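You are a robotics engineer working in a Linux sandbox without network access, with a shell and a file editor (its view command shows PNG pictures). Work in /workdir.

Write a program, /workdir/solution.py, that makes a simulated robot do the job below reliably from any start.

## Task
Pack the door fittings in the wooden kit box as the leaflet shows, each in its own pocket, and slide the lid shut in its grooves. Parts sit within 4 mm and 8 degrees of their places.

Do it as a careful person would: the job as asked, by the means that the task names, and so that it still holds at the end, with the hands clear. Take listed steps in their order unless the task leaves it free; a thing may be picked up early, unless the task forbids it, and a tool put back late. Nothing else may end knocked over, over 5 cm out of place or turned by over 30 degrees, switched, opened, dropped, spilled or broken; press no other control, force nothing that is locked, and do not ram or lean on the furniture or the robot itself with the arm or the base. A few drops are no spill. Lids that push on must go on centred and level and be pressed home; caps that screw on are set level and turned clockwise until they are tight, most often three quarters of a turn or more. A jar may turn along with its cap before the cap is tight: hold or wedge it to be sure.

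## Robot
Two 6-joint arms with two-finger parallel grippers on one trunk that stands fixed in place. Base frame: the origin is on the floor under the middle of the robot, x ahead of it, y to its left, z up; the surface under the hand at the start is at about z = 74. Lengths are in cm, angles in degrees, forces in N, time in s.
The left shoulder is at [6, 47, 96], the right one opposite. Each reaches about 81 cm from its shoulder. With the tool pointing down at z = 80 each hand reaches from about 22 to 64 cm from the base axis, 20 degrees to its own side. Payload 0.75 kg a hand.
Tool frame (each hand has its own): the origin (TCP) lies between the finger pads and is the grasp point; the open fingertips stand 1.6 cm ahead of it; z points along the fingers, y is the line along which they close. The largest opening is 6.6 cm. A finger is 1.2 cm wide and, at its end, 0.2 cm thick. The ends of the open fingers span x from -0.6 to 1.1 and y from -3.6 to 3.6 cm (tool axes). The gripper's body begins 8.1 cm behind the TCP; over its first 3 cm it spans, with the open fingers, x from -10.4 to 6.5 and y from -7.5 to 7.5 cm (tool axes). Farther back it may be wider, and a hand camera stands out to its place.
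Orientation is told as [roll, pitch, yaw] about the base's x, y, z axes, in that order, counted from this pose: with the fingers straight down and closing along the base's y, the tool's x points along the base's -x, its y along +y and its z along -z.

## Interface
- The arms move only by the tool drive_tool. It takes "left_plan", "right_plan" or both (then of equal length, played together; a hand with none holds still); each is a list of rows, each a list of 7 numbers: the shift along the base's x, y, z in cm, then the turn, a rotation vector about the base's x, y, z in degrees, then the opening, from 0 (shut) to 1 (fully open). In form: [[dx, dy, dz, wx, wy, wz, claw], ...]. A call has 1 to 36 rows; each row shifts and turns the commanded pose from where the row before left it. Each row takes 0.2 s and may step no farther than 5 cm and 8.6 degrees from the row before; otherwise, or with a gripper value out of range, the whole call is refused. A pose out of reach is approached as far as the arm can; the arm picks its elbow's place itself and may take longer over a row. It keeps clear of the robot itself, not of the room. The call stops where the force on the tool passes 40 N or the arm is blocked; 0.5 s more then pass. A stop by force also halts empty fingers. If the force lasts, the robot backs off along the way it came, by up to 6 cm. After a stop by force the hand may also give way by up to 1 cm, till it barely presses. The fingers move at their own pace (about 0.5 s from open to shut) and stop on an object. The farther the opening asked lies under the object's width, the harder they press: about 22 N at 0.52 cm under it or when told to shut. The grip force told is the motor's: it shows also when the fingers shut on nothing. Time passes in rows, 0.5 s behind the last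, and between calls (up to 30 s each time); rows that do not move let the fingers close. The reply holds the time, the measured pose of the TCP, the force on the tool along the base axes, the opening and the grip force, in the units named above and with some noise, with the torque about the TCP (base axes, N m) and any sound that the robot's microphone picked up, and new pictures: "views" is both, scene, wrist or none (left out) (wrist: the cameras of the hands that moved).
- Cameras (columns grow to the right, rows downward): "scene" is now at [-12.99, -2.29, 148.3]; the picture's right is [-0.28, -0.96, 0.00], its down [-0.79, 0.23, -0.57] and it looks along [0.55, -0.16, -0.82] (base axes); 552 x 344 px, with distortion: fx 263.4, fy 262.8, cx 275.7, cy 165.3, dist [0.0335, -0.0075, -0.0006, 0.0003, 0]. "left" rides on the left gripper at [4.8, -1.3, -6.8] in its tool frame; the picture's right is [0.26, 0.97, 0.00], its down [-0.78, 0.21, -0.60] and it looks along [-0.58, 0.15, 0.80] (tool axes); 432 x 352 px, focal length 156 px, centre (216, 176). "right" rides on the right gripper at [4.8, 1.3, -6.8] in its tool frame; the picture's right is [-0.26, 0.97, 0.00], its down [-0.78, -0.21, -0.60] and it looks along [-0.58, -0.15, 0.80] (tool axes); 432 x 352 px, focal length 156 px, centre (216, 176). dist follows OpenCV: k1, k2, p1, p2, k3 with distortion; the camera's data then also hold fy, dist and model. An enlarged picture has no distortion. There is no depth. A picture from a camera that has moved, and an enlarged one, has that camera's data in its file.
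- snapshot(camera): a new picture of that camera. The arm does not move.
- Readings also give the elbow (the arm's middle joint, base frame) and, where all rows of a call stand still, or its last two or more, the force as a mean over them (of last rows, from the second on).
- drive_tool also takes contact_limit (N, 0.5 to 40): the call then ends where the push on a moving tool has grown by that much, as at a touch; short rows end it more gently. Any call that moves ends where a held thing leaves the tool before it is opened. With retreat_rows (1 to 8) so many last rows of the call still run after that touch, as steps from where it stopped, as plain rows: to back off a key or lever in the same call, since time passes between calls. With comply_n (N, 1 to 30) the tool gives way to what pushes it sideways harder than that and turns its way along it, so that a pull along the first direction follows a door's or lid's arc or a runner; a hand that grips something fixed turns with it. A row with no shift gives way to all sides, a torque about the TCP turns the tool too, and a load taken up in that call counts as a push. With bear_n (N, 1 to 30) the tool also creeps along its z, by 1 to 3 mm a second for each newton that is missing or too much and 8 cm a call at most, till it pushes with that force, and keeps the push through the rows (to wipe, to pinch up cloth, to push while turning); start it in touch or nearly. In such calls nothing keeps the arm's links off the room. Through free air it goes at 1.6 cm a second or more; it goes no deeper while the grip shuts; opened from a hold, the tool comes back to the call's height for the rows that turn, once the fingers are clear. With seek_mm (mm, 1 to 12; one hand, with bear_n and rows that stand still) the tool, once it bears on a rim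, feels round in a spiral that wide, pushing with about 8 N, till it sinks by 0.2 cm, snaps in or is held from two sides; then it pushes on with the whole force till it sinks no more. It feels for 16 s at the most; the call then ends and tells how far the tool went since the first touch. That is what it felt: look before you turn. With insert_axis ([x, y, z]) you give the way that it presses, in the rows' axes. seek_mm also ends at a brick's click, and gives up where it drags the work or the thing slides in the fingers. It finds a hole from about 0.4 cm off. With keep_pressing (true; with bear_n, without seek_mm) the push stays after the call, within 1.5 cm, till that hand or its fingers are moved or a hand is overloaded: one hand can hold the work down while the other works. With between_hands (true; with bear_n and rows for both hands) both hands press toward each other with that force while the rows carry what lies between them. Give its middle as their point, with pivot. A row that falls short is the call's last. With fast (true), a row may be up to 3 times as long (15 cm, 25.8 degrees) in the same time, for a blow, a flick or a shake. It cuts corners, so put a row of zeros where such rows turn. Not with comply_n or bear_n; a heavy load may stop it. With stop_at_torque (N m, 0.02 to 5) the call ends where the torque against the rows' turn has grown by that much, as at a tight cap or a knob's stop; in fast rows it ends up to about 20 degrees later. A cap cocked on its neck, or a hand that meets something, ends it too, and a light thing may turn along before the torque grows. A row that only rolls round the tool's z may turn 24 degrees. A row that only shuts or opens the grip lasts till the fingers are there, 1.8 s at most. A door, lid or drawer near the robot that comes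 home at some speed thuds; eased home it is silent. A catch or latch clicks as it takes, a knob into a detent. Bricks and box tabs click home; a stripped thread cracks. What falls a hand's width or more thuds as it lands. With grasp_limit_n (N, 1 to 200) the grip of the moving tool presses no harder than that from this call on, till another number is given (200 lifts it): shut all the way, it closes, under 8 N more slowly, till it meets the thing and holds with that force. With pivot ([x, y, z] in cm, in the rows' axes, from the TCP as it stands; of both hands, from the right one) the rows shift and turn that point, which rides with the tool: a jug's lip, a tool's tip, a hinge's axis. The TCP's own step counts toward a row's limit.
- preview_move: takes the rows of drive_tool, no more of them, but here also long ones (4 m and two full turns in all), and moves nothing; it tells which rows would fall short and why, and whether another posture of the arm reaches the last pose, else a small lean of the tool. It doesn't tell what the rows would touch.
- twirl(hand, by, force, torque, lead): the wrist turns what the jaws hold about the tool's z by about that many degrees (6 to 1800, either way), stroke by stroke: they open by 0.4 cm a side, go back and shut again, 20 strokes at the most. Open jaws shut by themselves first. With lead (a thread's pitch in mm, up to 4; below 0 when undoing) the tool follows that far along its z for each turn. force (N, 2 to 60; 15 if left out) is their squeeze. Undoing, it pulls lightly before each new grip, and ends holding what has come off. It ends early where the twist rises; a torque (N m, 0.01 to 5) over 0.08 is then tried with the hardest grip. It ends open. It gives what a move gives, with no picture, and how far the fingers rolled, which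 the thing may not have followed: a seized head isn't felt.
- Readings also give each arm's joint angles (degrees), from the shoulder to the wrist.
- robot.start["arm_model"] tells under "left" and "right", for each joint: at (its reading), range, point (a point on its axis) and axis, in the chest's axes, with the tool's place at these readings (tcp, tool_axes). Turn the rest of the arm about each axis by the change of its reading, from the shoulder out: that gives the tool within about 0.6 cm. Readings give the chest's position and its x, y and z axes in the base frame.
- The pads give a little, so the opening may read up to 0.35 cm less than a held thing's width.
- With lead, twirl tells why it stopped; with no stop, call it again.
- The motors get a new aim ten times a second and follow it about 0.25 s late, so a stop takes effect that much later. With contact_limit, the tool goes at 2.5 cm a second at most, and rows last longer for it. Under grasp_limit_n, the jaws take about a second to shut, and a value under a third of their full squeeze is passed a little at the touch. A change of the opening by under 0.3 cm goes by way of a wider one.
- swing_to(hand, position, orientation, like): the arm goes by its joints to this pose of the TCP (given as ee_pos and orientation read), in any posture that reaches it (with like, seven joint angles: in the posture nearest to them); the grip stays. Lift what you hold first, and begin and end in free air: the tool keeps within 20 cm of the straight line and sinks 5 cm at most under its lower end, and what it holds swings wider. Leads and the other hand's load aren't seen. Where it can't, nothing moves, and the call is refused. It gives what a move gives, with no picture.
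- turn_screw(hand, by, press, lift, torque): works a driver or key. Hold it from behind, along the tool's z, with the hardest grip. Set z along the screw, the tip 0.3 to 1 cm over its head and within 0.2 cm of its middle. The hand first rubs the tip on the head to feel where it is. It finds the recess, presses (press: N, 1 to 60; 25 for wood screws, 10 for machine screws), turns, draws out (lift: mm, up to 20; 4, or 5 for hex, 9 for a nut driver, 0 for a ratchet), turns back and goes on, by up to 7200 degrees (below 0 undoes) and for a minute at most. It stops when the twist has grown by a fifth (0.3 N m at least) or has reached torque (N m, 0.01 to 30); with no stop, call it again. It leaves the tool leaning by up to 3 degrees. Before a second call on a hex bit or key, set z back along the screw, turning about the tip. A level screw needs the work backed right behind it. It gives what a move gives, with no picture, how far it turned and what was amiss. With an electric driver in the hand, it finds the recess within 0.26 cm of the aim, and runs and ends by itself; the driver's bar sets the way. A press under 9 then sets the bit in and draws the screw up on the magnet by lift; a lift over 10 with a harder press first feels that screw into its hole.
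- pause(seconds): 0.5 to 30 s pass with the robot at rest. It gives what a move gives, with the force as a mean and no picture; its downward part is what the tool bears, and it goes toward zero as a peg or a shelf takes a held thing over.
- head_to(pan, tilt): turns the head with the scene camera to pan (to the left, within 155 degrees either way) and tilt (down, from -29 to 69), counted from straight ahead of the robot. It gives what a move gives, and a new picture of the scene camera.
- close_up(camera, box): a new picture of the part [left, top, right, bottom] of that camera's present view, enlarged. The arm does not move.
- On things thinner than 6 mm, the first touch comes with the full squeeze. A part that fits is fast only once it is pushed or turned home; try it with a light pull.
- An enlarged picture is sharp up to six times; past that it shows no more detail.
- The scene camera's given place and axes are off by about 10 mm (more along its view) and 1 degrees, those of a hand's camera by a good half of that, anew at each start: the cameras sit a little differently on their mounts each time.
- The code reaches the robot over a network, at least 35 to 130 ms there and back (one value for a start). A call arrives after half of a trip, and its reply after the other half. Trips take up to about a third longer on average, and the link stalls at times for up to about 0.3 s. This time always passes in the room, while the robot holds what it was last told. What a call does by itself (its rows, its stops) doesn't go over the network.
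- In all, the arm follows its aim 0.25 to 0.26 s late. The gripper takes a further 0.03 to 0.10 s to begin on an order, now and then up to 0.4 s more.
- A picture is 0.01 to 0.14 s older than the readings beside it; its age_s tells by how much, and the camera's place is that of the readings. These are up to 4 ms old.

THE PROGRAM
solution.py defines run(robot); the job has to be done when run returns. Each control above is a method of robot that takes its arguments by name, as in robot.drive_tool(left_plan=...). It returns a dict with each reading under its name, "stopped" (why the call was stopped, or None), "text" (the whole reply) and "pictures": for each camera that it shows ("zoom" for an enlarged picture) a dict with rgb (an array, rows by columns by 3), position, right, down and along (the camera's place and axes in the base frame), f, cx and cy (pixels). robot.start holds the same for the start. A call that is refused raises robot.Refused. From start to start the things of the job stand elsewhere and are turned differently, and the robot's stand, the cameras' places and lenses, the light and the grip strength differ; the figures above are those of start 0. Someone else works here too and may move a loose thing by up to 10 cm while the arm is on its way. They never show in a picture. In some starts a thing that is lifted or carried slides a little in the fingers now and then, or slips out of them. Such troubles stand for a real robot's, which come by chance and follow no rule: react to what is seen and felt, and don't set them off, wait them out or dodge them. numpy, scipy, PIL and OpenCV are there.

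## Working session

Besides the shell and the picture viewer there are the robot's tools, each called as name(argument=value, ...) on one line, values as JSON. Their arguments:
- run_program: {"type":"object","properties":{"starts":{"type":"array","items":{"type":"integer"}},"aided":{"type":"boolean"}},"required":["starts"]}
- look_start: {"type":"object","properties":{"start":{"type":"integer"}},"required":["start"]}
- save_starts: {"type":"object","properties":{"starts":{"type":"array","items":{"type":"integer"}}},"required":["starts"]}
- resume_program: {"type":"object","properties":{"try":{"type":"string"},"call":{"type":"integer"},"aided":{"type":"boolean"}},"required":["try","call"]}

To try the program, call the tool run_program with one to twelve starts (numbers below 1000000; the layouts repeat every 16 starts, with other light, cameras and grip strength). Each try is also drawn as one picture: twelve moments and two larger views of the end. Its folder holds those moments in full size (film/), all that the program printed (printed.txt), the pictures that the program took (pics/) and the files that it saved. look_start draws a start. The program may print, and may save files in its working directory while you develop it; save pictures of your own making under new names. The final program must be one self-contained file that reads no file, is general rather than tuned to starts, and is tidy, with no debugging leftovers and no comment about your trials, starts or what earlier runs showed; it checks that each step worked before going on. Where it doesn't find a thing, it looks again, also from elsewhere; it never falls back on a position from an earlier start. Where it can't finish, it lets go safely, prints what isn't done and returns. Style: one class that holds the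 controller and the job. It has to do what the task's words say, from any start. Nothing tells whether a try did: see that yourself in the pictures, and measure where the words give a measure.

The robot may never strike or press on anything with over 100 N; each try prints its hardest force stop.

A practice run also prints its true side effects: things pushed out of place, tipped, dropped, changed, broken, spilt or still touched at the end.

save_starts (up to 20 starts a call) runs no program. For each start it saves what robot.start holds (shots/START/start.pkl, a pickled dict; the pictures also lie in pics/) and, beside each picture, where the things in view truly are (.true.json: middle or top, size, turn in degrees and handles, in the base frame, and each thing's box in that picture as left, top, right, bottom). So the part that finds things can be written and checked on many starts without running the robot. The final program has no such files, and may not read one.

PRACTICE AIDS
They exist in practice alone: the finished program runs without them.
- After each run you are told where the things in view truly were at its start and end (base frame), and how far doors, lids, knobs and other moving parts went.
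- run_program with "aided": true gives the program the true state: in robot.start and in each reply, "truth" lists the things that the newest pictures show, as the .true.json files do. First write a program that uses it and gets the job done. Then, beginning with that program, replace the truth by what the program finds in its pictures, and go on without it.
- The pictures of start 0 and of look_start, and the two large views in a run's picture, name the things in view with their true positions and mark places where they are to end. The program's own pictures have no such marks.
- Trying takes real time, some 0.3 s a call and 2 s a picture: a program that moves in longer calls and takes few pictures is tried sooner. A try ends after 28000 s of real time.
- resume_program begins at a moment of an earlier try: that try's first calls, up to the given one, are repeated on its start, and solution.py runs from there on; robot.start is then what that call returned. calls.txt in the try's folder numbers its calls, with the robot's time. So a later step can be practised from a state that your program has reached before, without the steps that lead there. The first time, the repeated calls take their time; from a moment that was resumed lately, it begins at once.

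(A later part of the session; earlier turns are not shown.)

```bash
cd /workdir; ls; wc -l src/*.py exp/*.py tools/*.py
```

```text
__pycache__
dev.json
exp
lib0.py
pics
runs
shots
solution.py
src
start0
tools
   123 src/a_geometry.py
   122 src/b_shapes.py
   213 src/c_things.py
   210 src/d_vision.py
   173 src/e_arm.py
   108 src/f_planning.py
   241 src/g_finding.py
   162 src/h_control.py
   104 src/i_survey.py
   277 src/j_handling.py
   143 src/k_job.py
    84 exp/dev.py
    58 exp/e1.py
    11 exp/e2.py
    18 exp/e3.py
    40 exp/e4.py
     5 exp/e5.py
    25 exp/e6.py
    12 exp/rec.py
    26 tools/ba.py
    30 tools/ba2.py
    11 tools/boxba.py
     9 tools/boxba2.py
    47 tools/boxfit.py
     4 tools/build.py
     7 tools/calls.py
    25 tools/dev.py
    35 tools/findtest.py
    27 tools/fing.py
    25 tools/fing2.py
    32 tools/kinfit.py
    13 tools/mont.py
    38 tools/parts.py
    38 tools/plantest.py
    26 tools/pnp0.py
    30 tools/servo.py
    18 tools/servo2.py
    25 tools/servo3.py
    22 tools/topview.py
    13 tools/tv.py
  2630 total
```

```bash
cd /workdir; cat src/a_geometry.py src/b_shapes.py src/c_things.py
```

```text
"""Packs the door fittings into the kit box as the leaflet shows and slides the lid shut.

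Lengths are in cm and angles in degrees. Poses are 4 x 4 matrices.
"""
import contextlib
import copy

import cv2
import numpy as np
from scipy import ndimage
from scipy.optimize import least_squares
from scipy.spatial import ConvexHull
from scipy.spatial.transform import Rotation

TABLE_Z = 74.0
UP = np.array([0.0, 0.0, 1.0])


# ---------------------------------------------------------------- geometry

def rot(vector):
    return Rotation.from_rotvec(np.radians(vector)).as_matrix()


def rotvec(matrix):
    return np.degrees(Rotation.from_matrix(matrix[:3, :3]).as_rotvec())


def frame(place=(0, 0, 0), axes=None):
    pose = np.eye(4)
    pose[:3, 3] = place
    if axes is not None:
        pose[:3, :3] = axes
    return pose


def flat(x, y, z, yaw):
    return frame((x, y, z), rot((0, 0, yaw)))


def inv(pose):
    return frame(-pose[:3, :3].T @ pose[:3, 3], pose[:3, :3].T)


def carry(pose, points):
    return np.asarray(points, float) @ pose[:3, :3].T + pose[:3, 3]


def shifted(pose, shift):
    return frame(pose[:3, 3] + shift, pose[:3, :3])


def nudged(pose, step):
    """The pose shifted by step[:3] and turned about its own origin by step[3:]."""
    return frame(pose[:3, 3] + step[:3], rot(step[3:]) @ pose[:3, :3])


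def gap(goal, pose):
    """The step that nudges pose onto goal."""
    return np.r_[goal[:3, 3] - pose[:3, 3], rotvec(goal[:3, :3] @ pose[:3, :3].T)]


def spread_about(pivot, pose, sizes):
    """Nudges of a pose, as columns, that come of shifts along and turns about the axes of a pivot."""
    shifts, turns = pivot[:3, :3] * sizes[:3], pivot[:3, :3] * sizes[3:]
    swings = np.cross(np.radians(turns.T), pose[:3, 3] - pivot[:3, 3]).T
    return np.block([[shifts, swings], [np.zeros((3, 3)), turns]])


def heading(vector):
    return np.degrees(np.arctan2(vector[1], vector[0]))


def yaw_of(pose):
    return heading(pose[:3, 0])


def angle_between(a, b):
    return np.degrees(np.arccos(np.clip(np.dot(a, b) / norm(a) / norm(b), -1, 1)))


def wrap(angle, period=360.0):
    return (angle + period / 2) % period - period / 2


def norm(vectors):
    return np.linalg.norm(vectors, axis=-1)


def unit(vectors):
    return vectors / np.maximum(norm(vectors), 1e-9)[..., None]


def circle(x, y, radius, corners=32, phase=0.0):
    turn = np.radians(phase) + np.arange(corners) * 2 * np.pi / corners
    return np.c_[x + radius * np.cos(turn), y + radius * np.sin(turn)]


def rectangle(x0, x1, y0, y1):
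    return np.array([[x0, y0], [x1, y0], [x1, y1], [x0, y1]], float)


def prism(outline, z0, z1):
    return np.vstack([np.c_[outline, np.full(len(outline), z)] for z in (z0, z1)])


def block(x0, x1, y0, y1, z0, z1):
    return prism(rectangle(x0, x1, y0, y1), z0, z1)


def turned(profile, corners=24, phase=0.0):
    """Corners of a round piece about z, from pairs of (z, radius)."""
    return np.vstack([np.c_[circle(0, 0, r, corners, phase), np.full(corners, z)] for z, r in profile])


def dotted(segments, spacing):
    """Points spread along line segments, and the direction at each."""
    points, ways = [], []
    for a, b in segments:
        count = max(1, int(round(norm(b - a) / spacing)))
        points.append(a + np.outer((np.arange(count) + 0.5) / count, b - a))
        ways.append(np.tile(unit(b - a), (count, 1)))
    return np.vstack(points), np.vstack(ways)


# ---------------------------------------------------------------- shapes of the things

# Brightness and warmth (red less blue) of upper faces, the table being (1, 0).
LOOKS = {'table': (1.0, 0.0), 'wood': (1.25, 0.72), 'foam': (0.88, -0.08), 'black': (0.3, 0.0),
         'white': (1.75, 0.15), 'yellow': (0.95, 1.3), 'red': (0.5, 0.65), 'metal': (1.5, 0.0),
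         'walnut': (0.6, 0.35), 'finger': (0.15, 0.02), 'hole': (0.04, 0.0), 'unknown': (np.nan, np.nan)}
SIDE_SHADE = 0.45


class Solid:
    """A convex piece of one material."""

    def __init__(self, corners, look):
        hull = ConvexHull(corners)
        self.corners = corners[hull.vertices]
        self.planes = np.unique(hull.equations.round(6), axis=0)
        self.look = np.array(LOOKS[look])
        self.middle = (corners.min(0) + corners.max(0)) / 2
        self.radius = norm(corners - self.middle).max()
        self.segments = []
        for face, near in enumerate(hull.neighbors):
            for k, other in enumerate(near):
                if other > face and hull.equations[face, :3] @ hull.equations[other, :3] < 0.9995:
                    self.segments.append(corners[np.delete(hull.simplices[face], k)])

    def cast(self, origin, rays, up):
        """Distance to the solid along each ray, and its look there."""
        depth, look = np.full(len(rays), np.inf), np.zeros((len(rays), 2))
        to_middle = self.middle - origin
        near = np.flatnonzero(to_middle @ to_middle - (rays @ to_middle) ** 2 < self.radius ** 2)
        if len(near):
            slope = rays[near] @ self.planes[:, :3].T
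            slope[np.abs(slope) < 1e-9] = 1e-9
            reach = -(self.planes[:, :3] @ origin + self.planes[:, 3]) / slope
            entry = np.where(slope < 0, reach, -np.inf)
            first, last = entry.max(1), np.where(slope > 0, reach, np.inf).min(1)
            depth[near] = np.where((first < last) & (last > 0), np.maximum(first, 0), np.inf)
            facing = np.clip(self.planes[entry.argmax(1), :3] @ up, 0, 1)
            look[near] = np.outer(SIDE_SHADE + (1 - SIDE_SHADE) * facing, self.look)
        return depth, look

    def tops(self, pose, spots):
        """The height of the solid's upper face over each spot of the table, or zero."""
        normals = self.planes[:, :3] @ pose[:3, :3].T
        rises = np.where(np.abs(normals[:, 2]) < 1e-4, 1e-4, normals[:, 2])
        levels = (normals @ pose[:3, 3] - self.planes[:, 3] - spots @ normals[:, :2].T) / rises
        upper, lower = levels[:, rises > 0].min(1), levels[:, rises < 0].max(1)
        return np.where(upper >= lower, upper, 0)

    def holds(self, points, margin):
        return (points @ self.planes[:, :3].T + self.planes[:, 3]).max(-1) < -margin


class Foam:
    """The insert of the box: a slab with pockets, each an outline and the height of its floor."""
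    CELL = 0.015

    def __init__(self, half_x, half_y, top, bottom, pockets):
        self.half, self.top, self.bottom = np.array([half_x, half_y]), top, bottom
        self.corners = block(-half_x, half_x, -half_y, half_y, bottom, top)
        self.floors = np.full((int(2 * half_y / self.CELL), int(2 * half_x / self.CELL)), top, np.float32)
        self.segments = []
        for outline, floor in sorted(pockets, key=lambda pocket: -pocket[1]):
            cells = np.round(((outline + self.half) / self.CELL - 0.5) * 16).astype(np.int32)
            cv2.fillPoly(self.floors, [cells], floor, shift=4)
        for outline, z in [(o, z) for o, floor in pockets for z in (top, floor)] + [
                (rectangle(-half_x, half_x, -half_y, half_y), top)]:
            ring = np.c_[outline, np.full(len(outline), z)]
            self.segments += list(zip(ring, np.roll(ring, -1, 0)))

    def floor_at(self, points):
        cells = ((points[..., :2] + self.half) / self.CELL).astype(int)
        rows, columns = self.floors.shape
        return self.floors[np.clip(cells[..., 1], 0, rows - 1), np.clip(cells[..., 0], 0, columns - 1)]

    def tops(self, pose, spots):
        own = (spots - pose[:2, 3]) @ pose[:2, :2]
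        return np.where((np.abs(own) < self.half).all(1), pose[2, 3] + self.floor_at(own), 0)

    def cast(self, origin, rays, up):
        fall = np.maximum(-rays[:, 2], 1e-6)
        entry = (origin[2] - self.top) / fall
        over = (np.abs(origin[:2] + rays[:, :2] * entry[:, None]) < self.half).all(1)
        depth, look = np.where(over, entry, np.inf), np.tile(LOOKS['foam'], (len(rays), 1))
        sunk = np.flatnonzero(over)
        sunk = sunk[self.floor_at(origin + rays[sunk] * entry[sunk, None]) < self.top - 0.01]
        if len(sunk):
            heights = np.linspace(self.top, self.bottom - 0.01, 41)
            reach = (origin[2] - heights) / fall[sunk, None]
            floors = self.floor_at(origin + rays[sunk, None] * reach[..., None])
            step, each = np.maximum((heights < floors).argmax(1), 1), np.arange(len(sunk))
            wall = floors[each, step] > floors[each, step - 1] + 0.01
            depth[sunk] = reach[each, step]
            look[sunk] *= np.where(wall, 0.35, 0.9)[:, None]
            look[sunk[~wall & (floors[each, step] < self.bottom + 0.01)]] = 0.85 * np.array(LOOKS['wood'])
        return depth, look


class Shape:
    """A rigid thing made of pieces, with points along its edges to be matched in pictures.

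    The edges of bare pieces are not matched. A shiny thing may look lighter or darker than its ground.
    """

    def __init__(self, pieces, spacing, bare=(), shiny=False):
        self.pieces, self.shiny = list(pieces) + list(bare), shiny
        self.points, self.ways = dotted([s for piece in pieces for s in piece.segments], spacing)
        self.corners = np.vstack([piece.corners for piece in pieces])


def cast(scene, origin, rays):
    """What rays from one point meet first in a scene, a list of (shape, pose)."""
    depth, look = np.full(len(rays), np.inf), np.tile(LOOKS['table'], (len(rays), 1))
    for shape, pose in scene:
        own_origin, own_rays = carry(inv(pose), origin), rays @ pose[:3, :3]
        for piece in shape.pieces:
            reach, seen = piece.cast(own_origin, own_rays, pose[2, :3])
            nearer = reach < depth
            depth[nearer], look[nearer] = reach[nearer], seen[nearer]
    return depth, look


BOX_TOP, LEDGE, FOAM_TOP = 6.9, 5.6, 2.09
SPACER_SPOTS = [(-11.2 + 4.6 * i, 5.5) for i in range(4)]
DISC_SPOTS = [(1.2, -5.3), (6.3, -5.3)]
SCREW_SPOTS = [-11.8 + 2.8 * i for i in range(4)]
PINCH = np.array([0.35, 0.0, 1.35])
SLACK = 0.6


def box_shape():
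    """The box about the middle of its base: x along it, y towards its back wall."""
    pockets = [(circle(x, y, 1.36), 0.8) for x, y in SPACER_SPOTS]
    pockets += [(circle(x, y, 1.76), 1.35) for x, y in DISC_SPOTS]
    pockets += [(circle(10.0, 5.3, 1.61), 0.8), (rectangle(10.04, 12.56, -7.48, -2.96), 0.8),
                (rectangle(-13.6, -1.6, -4.6, -1.82), 0.95)]
    stop = np.array([[-1.86, -1.26], [1.86, -1.26], [1.86, -0.78], [2.88, -0.78],
                     [2.88, 0.78], [1.86, 0.78], [1.86, 1.26], [-1.86, 1.26]])
    pockets += [(stop + [2.2, 0.2], 0.8), (stop * [-1, 1] + [10.4, 0.2], 0.8)]
    for x in SCREW_SPOTS:
        pockets += [(rectangle(x - 0.515, x + 0.515, -1.82, 0.38), 1.62),
                    (rectangle(x - 0.515, x + 0.515, -6.75, -4.6), 1.62),
                    (rectangle(x - 0.88, x + 0.88, -7.54, -6.75), 1.21)]
    walls = [block(-14, 14, 8.5, 9.4, 0, BOX_TOP), block(-14, 14, -9.4, -8.5, 0, LEDGE)]
    for side in (1, -1):
        walls += [block(14 * side, 15 * side, -9.4, 9.4, 0, LEDGE),
                  block(14.55 * side, 15 * side, -9.4, 9.4, LEDGE, BOX_TOP),
                  block(14 * side, 14.55 * side, -6.6, 9.4, LEDGE, BOX_TOP)]
    return Shape([Solid(wall, 'wood') for wall in walls] + [Foam(14, 8.5, FOAM_TOP, 0.8, pockets)], 0.3)


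def lid_shape():
    corner = np.array([[14.45, 8.42], [13.97, 8.9]])
    board = np.vstack([corner, corner[::-1] * [-1, 1], -corner, -corner[::-1] * [-1, 1]])
    return Shape([Solid(prism(board, 0, 0.6), 'wood'), Solid(block(-4.9, 4.9, -0.8, 0.8, 0.6, 2.4), 'walnut')], 0.3)


def rack_shape():
    bars = [(-4.85, -1.2, 2.0), (-1.2, 1.8, 0.6), (1.8, 4.8, 2.0)]
    return Shape([Solid(block(-7.3, 7.3, y0, y1, 0, top), 'wood') for y0, y1, top in bars], 0.25)


def screw_shape():
    pieces = [turned([(-3.8, 0.82), (-3.22, 0.82)], 6), turned([(-3.22, 0.445), (-0.5, 0.445)], 12, 15),
              turned([(-0.5, 0.4), (3.08, 0.4), (3.8, 0.03)], 12, 15)]
    return Shape([Solid(piece[:, [0, 2, 1]], 'black') for piece in pieces], 0.15)


def guide_shape():
    pieces = [Solid(block(-1.2, 1.2, -2.2, 2.2, -1.7, -1.4), 'metal'),
              Solid(block(-0.25, 0.25, -2.2, 2.2, -1.4, 1.7), 'metal')]
    return Shape(pieces, 0.15, shiny=True)


def disc_shape():
    return Shape([Solid(turned([(-0.9, 1.58), (-0.78, 1.7), (0.78, 1.7), (0.9, 1.58)], 32), 'white'),
                  Solid(turned([(-0.91, 0.29), (0.91, 0.29)], 12), 'black')], 0.15)


def stop_shape():
    body = [block(-2.3, 1.3, -0.4, 0.4, -1.8, -0.4)] + [block(-2.3, 1.3, y, y + 0.8, -1.8, 1.8) for y in (-1.2, 0.4)]
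    bumper = turned([(1.3, 0.7), (2.06, 0.7), (2.3, 0.48)], 16)[:, [2, 0, 1]] - 0.8 * UP
    return Shape([Solid(piece, 'black') for piece in body] + [Solid(bumper, 'red')], 0.15)


def wax_shape():
    return Shape([Solid(turned([(-2.3, 1.55), (0.46, 1.55), (1.0, 1.07)], 32), 'yellow'),
                  Solid(turned([(1.0, 1.07), (2.21, 1.07), (2.3, 0.98)], 24), 'black')], 0.15)


def spacer_shape():
    return Shape([Solid(turned([(-1.9, 1.3), (1.9, 1.3)], 24), 'black'),
                  Solid(turned([(-1.91, 0.54), (1.91, 0.54)], 16), 'hole')], 0.15)


def finger_section(z):
    """The corners of a finger's cut at a place along the tool; y counts outward from the gap."""
    x0, x1, outer = (np.interp(z, (-8, -5, -2, 1.49), values) for values in (
        (-3.0, -2.54, -1.43, -0.14), (2.7, 2.14, 1.51, 0.84), (3.0, 2.96, 1.76, 0.18)))
    return np.c_[rectangle(x0, x1, 0.104 * (1.5 - z), outer), np.full(4, z)]


def fingers_shape(opening):
    ring = circle(1.43, -5.14, 1.4, 12)
    knuckle = np.vstack([np.c_[ring[:, 0], np.full(12, y), ring[:, 1]] for y in (0.6, 2.7)] + [finger_section(-8)])
    blades = [np.vstack([finger_section(z) for z in ends]) for ends in ((1.49, -2), (-2, -5))]

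    def pair(corners, look):
        return [Solid((corners + [0, opening / 2, 0]) * [1, side, 1], look) for side in (1, -1)]

    return Shape(pair(blades[0], 'finger') + pair(blades[1], 'finger'), 0.12, bare=pair(knuckle, 'unknown'))


def hand_points():
    """Points on the shut hand's lower skin, and the way that each goes for a centimetre of opening."""
    cuts = [finger_section(z) for z in (1.49, 1.0, 0.4, -0.3, -1.1, -2, -3, -4, -5, -6.4)]
    finger = np.vstack(cuts + [(cut[2:3] + cut[3:]) / 2 for cut in cuts])
    body = []
    for x0, x1, half, z in ((-3.8, 3.8, 8.0, -7.5), (4.0, 7.0, 2.8, -6.2), (-10.9, -4.5, 2.8, -7.5),
                            (-10.9, 4.5, 2.8, -12.5), (-3.8, 3.8, 8.0, -11.5)):
        rim = np.c_[rectangle(x0, x1, -half, half), np.full(4, z)]
        body += [rim, dotted(zip(rim, np.roll(rim, 1, 0)), 1.0 if z > -10 else 3.0)[0]]
    points = np.vstack([finger, finger * [1, -1, 1]] + body)
    ways = np.zeros_like(points)
    ways[:2 * len(finger), 1] = np.repeat([0.5, -0.5], len(finger))
    return points, ways


HAND_POINTS, HAND_WAYS = hand_points()


def hand_at(openings):
    return HAND_POINTS + np.multiply.outer(openings, HAND_WAYS)


class Kind:
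    """A sort of thing: its shape, how it may be gripped, how it can lie, and the turns that leave it as it was.

    A pinch is a point, the line along which the fingers close there, the width, and a cost.
    The first rest is the usual one.
    """

    def __init__(self, name, shape, pinches=(), rests=((0, 0, 0),), turns=((0, 0, 0),), axis=None):
        self.name, self.shape, self.axis = name, shape, axis
        self.turns = np.array([frame(axes=rot(turn)) for turn in turns])
        if axis == 2:
            self.turns = np.array([flat(0, 0, 0, yaw) @ turn for turn in self.turns for yaw in range(0, 360, 15)])
        self.rests = [frame(-UP * (shape.corners @ rot(rest)[2]).min(), rot(rest)) for rest in rests]
        self.radius = norm(shape.corners[:, :2]).max()
        self.small = self.radius < 5
        grips = [(self.grip(point, line * side, swing), width, cost)
                 for point, line, width, cost in pinches for side in ((1,) if axis == 2 else (1, -1))
                 for swing in (range(-180, 180, 10) if len(rests) > 1 else range(-60, 61, 10))]
        if axis == 1:
            grips = [(shifted(grip, -grip[:3, 2] * sunk), width, cost + 4 * sunk) for grip, width, cost in grips
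                     if (sunk := self.sunk(grip, width)) < 0.5]
        grips = [grip for grip in grips if not self.fouls(*grip[:2])]
        self.grips, self.widths, self.costs = (np.array([grip[k] for grip in grips]) for k in range(3))

    @staticmethod
    def grip(point, line, swing):
        """The tool's pose in the thing's frame when it pinches a point."""
        along = rot(line * swing) @ unit(line * line[2] - UP)
        axes = np.c_[np.cross(line, along), line, along]
        return frame(point - axes @ PINCH, axes)

    def sunk(self, grip, width):
        """How far a grip must draw back for the fingertips just to touch the table."""
        tool = self.rests[0] @ grip
        return max((carry(tool, hand_at(width + SLACK))[:, 2].min() + 0.17) / tool[2, 2], 0)

    def fouls(self, grip, width):
        points = carry(grip, hand_at(width + 0.2))
        return any(piece.holds(points, 0.03).any() for piece in self.shape.pieces if isinstance(piece, Solid))

    def yaws(self, pose, step):
        """The turns about the upright, a step apart, that make the thing look different from its present pose."""
        if self.axis == 2:
            return range(0, 1 if abs(pose[2, 2]) > 0.98 else 180 if len(self.turns) > 24 else 360, step)
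        return range(0, 360 // len(self.turns) if pose[2, 2] > 0.98 else 360, step)

    def levelled(self, pose):
        """The same pose, spun about the thing's own round axis till its x lies level."""
        if self.axis is None or abs(pose[2, self.axis]) > 0.98:
            return pose
        axis = pose[:3, self.axis]
        x = unit(np.cross(axis, UP))
        return frame(pose[:3, 3], np.c_[x, axis, np.cross(x, axis)] if self.axis == 1 else
                     np.c_[x, np.cross(axis, x), axis])


X, Y = np.eye(3)[:2]
HALF_TURN = ((0, 0, 0), (0, 0, 180))
FLIP = ((0, 0, 0), (180, 0, 0))
ON_SIDE = ((0, 0, 0), (90, 0, 0))
BOX = Kind('box', box_shape(), [((x, y, z - 1.5), Y, 0.9, abs(x)) for x in (-1.5, 0, 1.5)
                                for y, z in ((-8.95, LEDGE), (8.95, BOX_TOP))])
LID = Kind('lid', lid_shape(), [((0, 0, 1.2), Y, 1.6, 0)], turns=HALF_TURN)
RACK = Kind('screw rest', rack_shape())
SCREW = Kind('coach screw', screw_shape(), axis=1, rests=((-2.2, 0, 0),), pinches=[
    (rot((0, roll, 0)) @ (0, y, -0.25), rot((0, roll, 0)) @ X, 0.85, 0.8 * abs(y - 0.4))
    for y in (-2.1, -1.2, -0.3, 0.4, 1.3, 2.2) for roll in (-35, -28, -20, -10, 0, 10, 20, 28, 35)])
GUIDE = Kind('floor guide', guide_shape(), turns=HALF_TURN, rests=((0, 0, 0), (0, 107, 0)),
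             pinches=[((0, 0, 0.5), X, 0.5, 0), ((0, 0, 1.0), X, 0.5, 0.5), ((0, 0, 0.6), Y, 4.4, 2.0)])
DISC = Kind('anti-jump disc', disc_shape(), [((0, 0, 0.15), X, 3.4, 0)], ON_SIDE, FLIP, axis=2)
STOP = Kind('track stop', stop_shape(), rests=((0, 0, 0), (90, 0, 0), (-90, 0, 0), (0, -90, 0), (180, 0, 0)),
            pinches=[((-0.5, 0, 0.2), Y, 2.4, 0), ((-0.5, 0.75, 0.8), X, 3.6, 2.0), ((-0.5, -0.75, 0.8), X, 3.6, 2.0)])
WAX = Kind('wax pot', wax_shape(), [((0, 0, -0.2), X, 3.1, 0), ((0, 0, 1.55), X, 2.14, 1.0)],
           ON_SIDE + ((180, 0, 0),), axis=2)
SPACER = Kind('wall spacer', spacer_shape(), [((0, 0, 0.2), X, 2.6, 0), ((0, 0, 0.9), X, 2.6, 0.5)],
              ON_SIDE, FLIP, axis=2)

# The seats of the parts in the box, in the order of the leaflet.
SEATS = ([(SCREW, flat(x, -3.64, 2.07, 0)) for x in SCREW_SPOTS]
         + [(GUIDE, flat(11.3, -5.22, 2.5, 0))] + [(DISC, flat(x, y, 2.25, 0)) for x, y in DISC_SPOTS]
         + [(STOP, flat(2.7, 0.2, 2.6, 0)), (STOP, flat(9.9, 0.2, 2.6, 180))]
         + [(WAX, flat(10.0, 5.3, 3.1, 0))] + [(SPACER, flat(x, y, 2.7, 0)) for x, y in SPACER_SPOTS])
LARGE, SMALL = (LID, BOX, RACK), (WAX, DISC, STOP, SPACER, SCREW, GUIDE)


class Thing:
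    """A thing on the table. A packed part has a seat, its pose in the box."""

    def __init__(self, kind, pose):
        self.kind, self.pose, self.seat = kind, pose, None

    @property
    def place(self):
        return self.pose[:3, 3]

    @property
    def corners(self):
        return carry(self.pose, self.kind.shape.corners)
```

```bash
cd /workdir; cat src/d_vision.py src/e_arm.py
```

```text
# ---------------------------------------------------------------- pictures

def told_pose(picture):
    left, _, right = np.linalg.svd(np.array([picture[k] for k in ('right', 'down', 'along')], float).T)
    return frame(picture['position'], left @ right)


class View:
    """A picture and its camera, whose pose has the picture's right, down and along as axes."""

    def __init__(self, picture, pose=None):
        self.picture, self.pose = picture, told_pose(picture) if pose is None else pose
        self.focal = np.array([picture['f'], picture.get('fy', picture['f'])], float)
        self.centre = np.array([picture['cx'], picture['cy']], float)
        self.dist = picture.get('dist')
        self.rgb = np.asarray(picture['rgb'], np.float32)
        self.size = np.array(self.rgb.shape[1::-1])
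        red, _, blue = self.rgb.transpose(2, 0, 1)
        light = self.rgb.mean(2)
        grey = (light > np.percentile(light, 40)) & (np.abs(red - blue) < 0.3 * light)
        balance = np.median(red[grey] / blue[grey]) if grey.sum() > 500 else 1.08
        self.channels = np.dstack([light, red - balance * blue]).astype(np.float32)

    def around(self, points, margin=25):
        """The part of the view that shows some points."""
        pixels, part = self.project(points), copy.copy(self)
        low = np.clip(pixels.min(0) - margin, 0, self.size - 8).astype(int)
        high = np.clip(pixels.max(0) + margin, low + 8, self.size).astype(int)
        part.rgb, part.channels = (image[low[1]:high[1], low[0]:high[0]] for image in (self.rgb, self.channels))
        part.centre, part.size = self.centre - low, high - low
        return part

    def project(self, points):
        local = carry(inv(self.pose), points)
        xy = local[..., :2] / np.maximum(local[..., 2:], 0.05)
        if self.dist is not None:
            square = np.minimum((xy ** 2).sum(-1, keepdims=True), 4)
            xy = xy * (1 + self.dist[0] * square + self.dist[1] * square ** 2)
        return xy * self.focal + self.centre

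    def rays(self, pixels):
        xy = seen = (np.asarray(pixels, float) - self.centre) / self.focal
        for _ in range(0 if self.dist is None else 4):
            square = (xy ** 2).sum(-1, keepdims=True)
            xy = seen / (1 + self.dist[0] * square + self.dist[1] * square ** 2)
        return unit(np.concatenate([xy, np.ones_like(xy[..., :1])], -1) @ self.pose[:3, :3].T)

    def on_plane(self, pixels, z):
        rays = self.rays(pixels)
        return self.pose[:3, 3] + rays * ((z - self.pose[2, 3]) / np.minimum(rays[..., 2:], -0.01))

    def inside(self, pixels, margin=0.0):
        return ((pixels > margin) & (pixels < self.size - margin)).all(-1)

    def sample(self, pixels, image=None):
        image = self.channels if image is None else image
        places = (np.asarray(pixels) - 0.5).astype(np.float32)
        return cv2.remap(image, places[..., 0], places[..., 1], cv2.INTER_LINEAR, borderMode=cv2.BORDER_REPLICATE)

    def slopes(self, blur):
        """Changes of both channels to the right and downward, against the brightness nearby."""
        soft = cv2.GaussianBlur(self.channels, (0, 0), blur)
        size = 2 * int(1.5 * blur + 1) + 1
        scale = (cv2.dilate(soft[..., 0], np.ones((size, size))) + 6)[..., None] / (2.5 * blur + 1)
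        return np.dstack([np.gradient(soft, axis=1) / scale, np.gradient(soft, axis=0) / scale])


class Outline:
    """The edge points of a shape that should show in a view, and the contrast across each."""

    def __init__(self, view, shape, pose, others, most=900):
        self.view, self.shiny = view, shape.shiny
        origin = view.pose[:3, 3]
        points, ways = carry(pose, shape.points), shape.ways @ pose[:3, :3].T
        pixels = view.project(points)
        along = view.project(points + 0.01 * ways) - pixels
        ahead = (points - origin) @ view.pose[:3, 2]
        keep = np.flatnonzero(view.inside(pixels, 3) & (ahead > 1.5)
                              & (norm(along) * ahead > 0.003 * view.focal[0]))
        pixels, across = pixels[keep], unit(along[keep]) @ np.array([[0, 1], [-1, 0]])
        probe = np.maximum(1.4, 0.06 * view.focal[0] / ahead[keep, None]) * across
        rays = view.rays(np.vstack([pixels + k * probe for k in (-1, 1, 0, -0.35, 0.35)]))
        depth, look = cast([(shape, pose)] + list(others), origin, rays)
        before, after, _, just_before, just_after = look.reshape(5, -1, 2)
        scale = np.maximum(before[:, :1], after[:, :1]) + 0.08
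        contrast, sharp = (after - before) / scale, (just_after - just_before) / scale
        shown = depth.reshape(5, -1)[2] > norm(points[keep] - origin) - 0.12
        with np.errstate(invalid='ignore'):
            good = np.flatnonzero(shown & (norm(contrast) > 0.24) & (norm(sharp - contrast) < 0.5 * norm(contrast)))
        if len(good) > most:
            good = good[np.linspace(0, len(good) - 1, most).astype(int)]
        self.index = keep[good]
        self.points, self.across, self.contrast = shape.points[self.index], across[good], contrast[good]

    def motion(self, pose):
        """The pixels of the points, and how they move with each of the six parts of a nudge."""
        pixels = self.view.project(carry(pose, self.points))
        moved = [self.view.project(carry(nudged(pose, 0.01 * step), self.points)) for step in np.eye(6)]
        return pixels, (np.stack(moved, -1) - pixels[..., None]) / 0.01

    def agreement(self, change):
        """How well changes of the two channels, one row for each point, match the contrast expected."""
        if self.shiny:
            return np.abs(change[..., 0]) / 0.25
        way = unit(self.contrast)[:, None]
        along = (change * way).sum(-1)
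        aside = np.abs(change[..., 0] * way[..., 1] - change[..., 1] * way[..., 0])
        return (along - 0.4 * aside) / np.minimum(norm(self.contrast), 0.6)[:, None]

    def scores(self, pose, steps, slopes):
        """How well each of many nudges of the pose lays the points on edges of the picture."""
        pixels, motion = self.motion(pose)
        seen = self.view.sample(pixels[:, None] + (motion @ steps.T).transpose(0, 2, 1), slopes)
        change = seen[..., :2] * self.across[:, None, :1] + seen[..., 2:] * self.across[:, None, 1:]
        return np.clip(self.agreement(change), -0.2, 0.7).sum(0)

    def search(self, pixels, reach):
        """For each point, the way across to the best edge within reach pixels, and its strength."""
        offsets = np.arange(-2 * np.ceil(reach) - 3, 2 * np.ceil(reach) + 4) / 2
        line = pixels[:, None] + offsets[:, None] * self.across[:, None]
        side = 0.8 * self.across[:, None, ::-1] * [1, -1]
        profile = (self.view.sample(line) + self.view.sample(line + side) + self.view.sample(line - side)) / 3
        change = (profile[:, 4:] - profile[:, :-4]) / (profile[..., 0].max(1) + 6)[:, None, None]
        match = self.agreement(change)
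        before, middle, after = match[:, :-2], match[:, 1:-1], match[:, 2:]
        offsets = offsets[3:-3]
        merit = np.sqrt(np.clip(middle, 0, 1)) * np.exp(-0.6 * (offsets / reach) ** 2)
        merit[(middle < before) | (middle < after)] = 0
        each, best = np.arange(len(pixels)), merit.argmax(1)
        before, middle, after = before[each, best], middle[each, best], after[each, best]
        fine = np.clip(0.25 * (after - before) / np.maximum(2 * middle - before - after, 1e-6), -0.25, 0.25)
        return offsets[best] + fine, np.where(merit[each, best] > 0, np.clip(middle, 0, 1), 0)


class Fit:
    """The pose of a shape that best lays its edges on those in the views.

    spread holds the standard deviations of the guess, as a nudge, or a matrix whose columns are
    independent nudges. Afterwards share is the part of the expected edge points that were found,
    and information the inverse covariance that the pictures alone give.
    """

    def __init__(self, views, shape, guess, spread, others=(), start=None, sweep=True):
        self.views, self.shape, self.others, self.guess = views, shape, others, guess
        self.spread = np.diag(spread) if np.ndim(spread) == 1 else spread
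        self.pose = guess if start is None else start
        self.share, self.found, self.information = 0.0, 0, np.zeros((6, 6))
        if sweep:
            self.sweep()
        self.refine()

    def outlines(self, most):
        outlines = [Outline(view, self.shape, self.pose, self.others, most) for view in self.views]
        return [outline for outline in outlines if len(outline.points) > 3]

    def sweep(self):
        """Draws poses about the guess, in rounds that narrow, and keeps the best."""
        random = np.random.default_rng(0)
        centres, width = np.zeros((1, 6)), 1.2
        outlines = self.outlines(220)
        if not outlines:
            return
        motions = [outline.motion(self.pose)[1] @ self.spread for outline in outlines]
        travel = [np.sqrt((motion ** 2).sum((1, 2)).mean()) for motion in motions]
        stiffness = sum(np.einsum('nij,nik->jk', m, m) / len(m) / t ** 2 for m, t in zip(motions, travel))
        strengths, ways = np.linalg.eigh(stiffness / len(motions))
        for _ in range(7):
            sizes = np.minimum(width / np.sqrt(np.maximum(strengths / strengths[-1], 1e-6)), 1.1)
            draws = centres[np.arange(1200) % len(centres)] + (random.normal(size=(1200, 6)) * sizes) @ ways.T
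            draws[:len(centres)] = centres
            blurs = [np.clip(0.25 * width * t, 1.0, 6.0) for t in travel]
            merit = sum(o.scores(self.pose, draws @ self.spread.T, o.view.slopes(blur))
                        for o, blur in zip(outlines, blurs))
            merit -= 0.002 * sum(len(o.points) for o in outlines) * (draws ** 2).sum(1)
            centres = draws[np.argsort(-merit)[:10]]
            if width * max(travel) < 2.5:
                break
            width *= 0.45
        self.pose = nudged(self.pose, self.spread @ centres[0])

    def refine(self):
        prior = np.linalg.inv(self.spread @ self.spread.T + 1e-10 * np.eye(6))
        for round_, reach in enumerate((6, 4, 4, 3, 3, 2, 2)):
            if round_ % 3 == 0:
                outlines = self.outlines(900)
            if not outlines:
                self.share, self.found = 0.0, 0
                return
            rows, offsets, strengths = [], [], []
            for outline in outlines:
                pixels, motion = outline.motion(self.pose)
                offset, strength = outline.search(pixels, reach)
                rows.append(np.einsum('ni,nij->nj', outline.across, motion))
                offsets.append(offset)
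                strengths.append(strength)
            rows, offsets, strengths = np.vstack(rows), np.concatenate(offsets), np.concatenate(strengths)
            trust = np.clip((strengths - 0.12) / 0.3, 0, 1)
            step = np.zeros(6)
            for _ in range(4):
                miss = offsets - rows @ step
                weights = trust / (1 + (miss / (0.3 * reach)) ** 2) ** 2
                self.information = (rows.T * weights) @ rows
                step = np.linalg.solve(self.information + prior,
                                       (rows.T * weights) @ offsets + prior @ gap(self.guess, self.pose))
            self.pose = nudged(self.pose, step)
        self.found = int(((np.abs(miss) < 1.2) & (strengths > 0.2)).sum())
        self.share = self.found / len(miss)
        self.misses, self.weights, self.last = miss, weights, outlines


# ---------------------------------------------------------------- arms

STILL = np.array([0.025, 0.05, 0.07, 0.1, 0.08, 0.15])


def spins(axis, angles):
    """Turns about one of the three axes, for an array of angles."""
    cos, sin = np.cos(np.radians(angles)), np.sin(np.radians(angles))
    i, j = (axis + 1) % 3, (axis + 2) % 3
    turns = np.zeros(np.shape(angles) + (3, 3))
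    turns[..., axis, axis] = 1
    turns[..., i, i], turns[..., i, j], turns[..., j, i], turns[..., j, j] = cos, -sin, sin, cos
    return turns


class Arm:
    """The geometry of an arm, its state, and what has been learned of its errors.

    Its joints are the bearing, the rise of the upper arm, the bend of the elbow, and the roll,
    bend and roll of the wrist. The true joints are the read ones plus offsets. A joint moves only
    when its aim leads it by sag plus or minus play, which is how the friction shows.
    """
    TOOL = np.array([[0.0, 0, 1], [0, 1, 0], [-1, 0, 0]])
    DOWN = np.diag([-1.0, 1, -1])

    def __init__(self, side, start):
        model = start['arm_model'][side]
        points = np.array(model['point'])
        self.side, self.sign = side, 1 if side == 'left' else -1
        self.shoulder = points[1] + start['chest position']
        self.upper, self.fore = norm(points[3] - points[1]), norm(points[5] - points[3])
        self.hand = norm(model['tcp'] - points[5])
        self.offsets = np.zeros(6)
        self.read(start)
        self.lowest_rise = self.joints[1] - (model['range'][1][1] - model['at'][1])
        self.aim, self.claw = self.joints + self.sag(self.joints), 1.0
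        self.load, self.held, self.width = None, None, None
        self.told_mount = inv(self.pose) @ told_pose(start['pictures'][side])
        self.mount = self.told_mount

    def read(self, reply):
        axes = Rotation.from_euler('xyz', reply[self.side + '_orientation'], degrees=True).as_matrix()
        self.joints = self.inverse(frame(reply[self.side + '_ee_pos'], axes @ self.DOWN))
        self.opening, self.force = reply[self.side + '_opening'], np.array(reply[self.side + '_wrist_force'])

    @property
    def pose(self):
        return self.forward(self.joints + self.offsets)

    @property
    def camera(self):
        return self.pose @ self.mount

    def skin(self, tool):
        """Points on the hand and on what it holds, with the tool at a pose."""
        load = [] if self.load is None else [carry(self.held, self.load.kind.shape.corners)]
        return carry(tool, np.vstack([hand_at(self.opening)] + load))

    def forward(self, joints):
        bearing, rise, elbow, roll, bend, spin = np.moveaxis(joints, -1, 0)
        upper, fore = spins(2, bearing) @ spins(1, -rise), spins(2, bearing) @ spins(1, elbow - rise)
        hand = fore @ spins(0, roll) @ spins(1, bend) @ spins(0, spin)
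        poses = np.tile(np.eye(4), np.shape(bearing) + (1, 1))
        poses[..., :3, :3] = hand @ self.TOOL
        poses[..., :3, 3] = (self.shoulder + self.upper * upper[..., 0] + self.fore * fore[..., 0]
                             + self.hand * hand[..., 0])
        return poses

    def inverse(self, poses):
        """The joints for tool poses; a pose out of reach gives a straight elbow."""
        wrist = poses[..., :3, 3] - self.hand * poses[..., :3, 2] - self.shoulder
        bearing = np.degrees(np.arctan2(wrist[..., 1], wrist[..., 0]))
        elbow = np.arccos(np.clip((norm(wrist) ** 2 - self.upper ** 2 - self.fore ** 2)
                                  / (2 * self.upper * self.fore), -1, 1))
        rise = np.degrees(np.arctan2(wrist[..., 2], norm(wrist[..., :2]))
                          + np.arctan2(self.fore * np.sin(elbow), self.upper + self.fore * np.cos(elbow)))
        fore = spins(2, bearing) @ spins(1, np.degrees(elbow) - rise)
        hand = np.swapaxes(fore, -1, -2) @ poses[..., :3, :3] @ self.TOOL.T
        rest = np.degrees([elbow, np.arctan2(hand[..., 1, 0], -hand[..., 2, 0]),
                           np.arccos(np.clip(hand[..., 0, 0], -1, 1)),
                           np.arctan2(hand[..., 0, 1], hand[..., 0, 2])])
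        return np.stack([bearing, rise, *rest], -1)

    def strain(self, poses):
        """Zero for poses well within reach, one at the border of what may be asked, more beyond."""
        _, rise, elbow, roll, bend, spin = np.moveaxis(self.inverse(poses), -1, 0)
        return np.max([0 * rise, (45 - elbow) / 23, (elbow - 135) / 15, (self.lowest_rise + 7.3 - rise) / 6,
                       (np.abs(roll) - 50) / 50, (35 - bend) / 23, (bend - 108) / 12,
                       (np.abs(spin) - 140) / 25], axis=0)

    def raised(self, pose, height):
        """The pose lifted to at least a height, and drawn in as far as the reach asks."""
        pose = shifted(pose, UP * max(height - pose[2, 3], 0))
        wrist = pose[:3, 3] - self.hand * pose[:3, 2] - self.shoulder
        reach = np.sqrt((0.982 * (self.upper + self.fore)) ** 2 - wrist[2] ** 2)
        return shifted(pose, unit(wrist * [1, 1, 0]) * min(reach - norm(wrist[:2]), 0))

    @staticmethod
    def sag(joints):
        upper, fore = np.cos(np.radians([joints[1], joints[1] - joints[2]]))
        return np.array([0, 1.1 * upper + 0.45 * fore, -0.45 * fore, 0, 0, 0])

    @staticmethod
    def play(joints):
        return np.array([0.11, 0.85 + 0.35 * np.cos(np.radians(joints[1])), 0.42, 0.16, 0.18, 0.15])

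    def reckon_aim(self, ways):
        """Infers the aim, which drifts, from where the free joints rest after being pushed the given ways."""
        middle, play = self.joints + self.sag(self.joints), self.play(self.joints)
        self.aim = np.where(ways, middle + ways * play, np.clip(self.aim, middle - play, middle + play))


def tool_axes(yaw, lean=0.0):
    """The tool pointing down, turned by yaw; a lean above zero tips the hand towards its camera."""
    return rot((0, 0, yaw)) @ rot((0, -lean, 0)) @ Arm.DOWN


class Calibration:
    """Finds the joint offsets and camera mounts of both arms from their sights of things on the table."""
    PRIOR = np.array([1.2, 1.2, 1.2, 2.0, 2.0, 2.0, 0.6, 0.6, 0.6, 0.7, 0.7, 0.7])
    NOISE = np.array([0.03, 0.03, 0.04, 0.12, 0.12, 0.12])
    FINGER_NOISE = np.array([0.05, 0.04, 0.07, 0.35, 0.35, 0.15])

    def __init__(self, arms):
        self.arms = arms
        self.errors = np.zeros((len(arms), 12))
        self.marks, self.sights, self.mount_sights = [], [], []

    def mark(self, pose):
        """Starts a landmark, a thing that stays where it is for a while."""
        self.marks.append([pose[0, 3], pose[1, 3], yaw_of(pose)])
        return len(self.marks) - 1

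    def place(self, mark):
        x, y, yaw = self.marks[mark]
        return flat(x, y, TABLE_Z, yaw)

    def add(self, arm, mark, fit):
        doubt = 4 * np.linalg.inv(fit.information + 1e-3 * np.eye(6))
        lever = np.eye(6)
        lever[:3, 3:] = np.radians(np.cross(np.eye(3), arm.pose[:3, 3] - fit.pose[:3, 3])).T
        doubt = lever @ doubt @ lever.T + np.diag(self.NOISE ** 2)
        self.sights.append((self.arms.index(arm), mark, arm.joints, inv(fit.pose) @ arm.camera,
                            np.linalg.inv(np.linalg.cholesky(doubt))))

    def add_fingers(self, arm, fit):
        self.mount_sights.append((arm, inv(fit.pose) @ arm.camera, np.diag(1 / self.FINGER_NOISE)))

    def misses(self, values):
        errors, marks = values[:self.errors.size].reshape(self.errors.shape), values[self.errors.size:].reshape(-1, 3)
        which, mark, joints, cameras, weights = (np.array(column) for column in zip(*self.sights))
        places = np.array([flat(x, y, TABLE_Z, yaw) for x, y, yaw in marks])
        misses = [(errors / self.PRIOR).ravel(), (marks - self.marks).ravel() / 20]
        for index, arm in enumerate(self.arms):
            mount, own = nudged(arm.told_mount, errors[index, 6:]), which == index
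            misses += [weight @ gap(seen, mount) for other, seen, weight in self.mount_sights if other is arm]
            if own.any():
                seen = places[mark[own]] @ cameras[own] @ inv(mount)
                reckoned = arm.forward(joints[own] + errors[index, :6])
                turn = Rotation.from_matrix(seen[:, :3, :3] @ reckoned[:, :3, :3].transpose(0, 2, 1))
                steps = np.c_[seen[:, :3, 3] - reckoned[:, :3, 3], np.degrees(turn.as_rotvec())]
                misses.append(np.einsum('nij,nj->ni', weights[own], steps).ravel())
        return np.concatenate(misses)

    def solve(self):
        start = np.r_[self.errors.ravel(), np.ravel(self.marks)]
        rough = least_squares(self.misses, start, loss='soft_l1', f_scale=2.5, max_nfev=15)
        self.errors = rough.x[:self.errors.size].reshape(self.errors.shape)
        self.marks = rough.x[self.errors.size:].reshape(-1, 3).tolist()
        for arm, errors in zip(self.arms, self.errors):
            arm.offsets, arm.mount = errors[:6], nudged(arm.told_mount, errors[6:])
```

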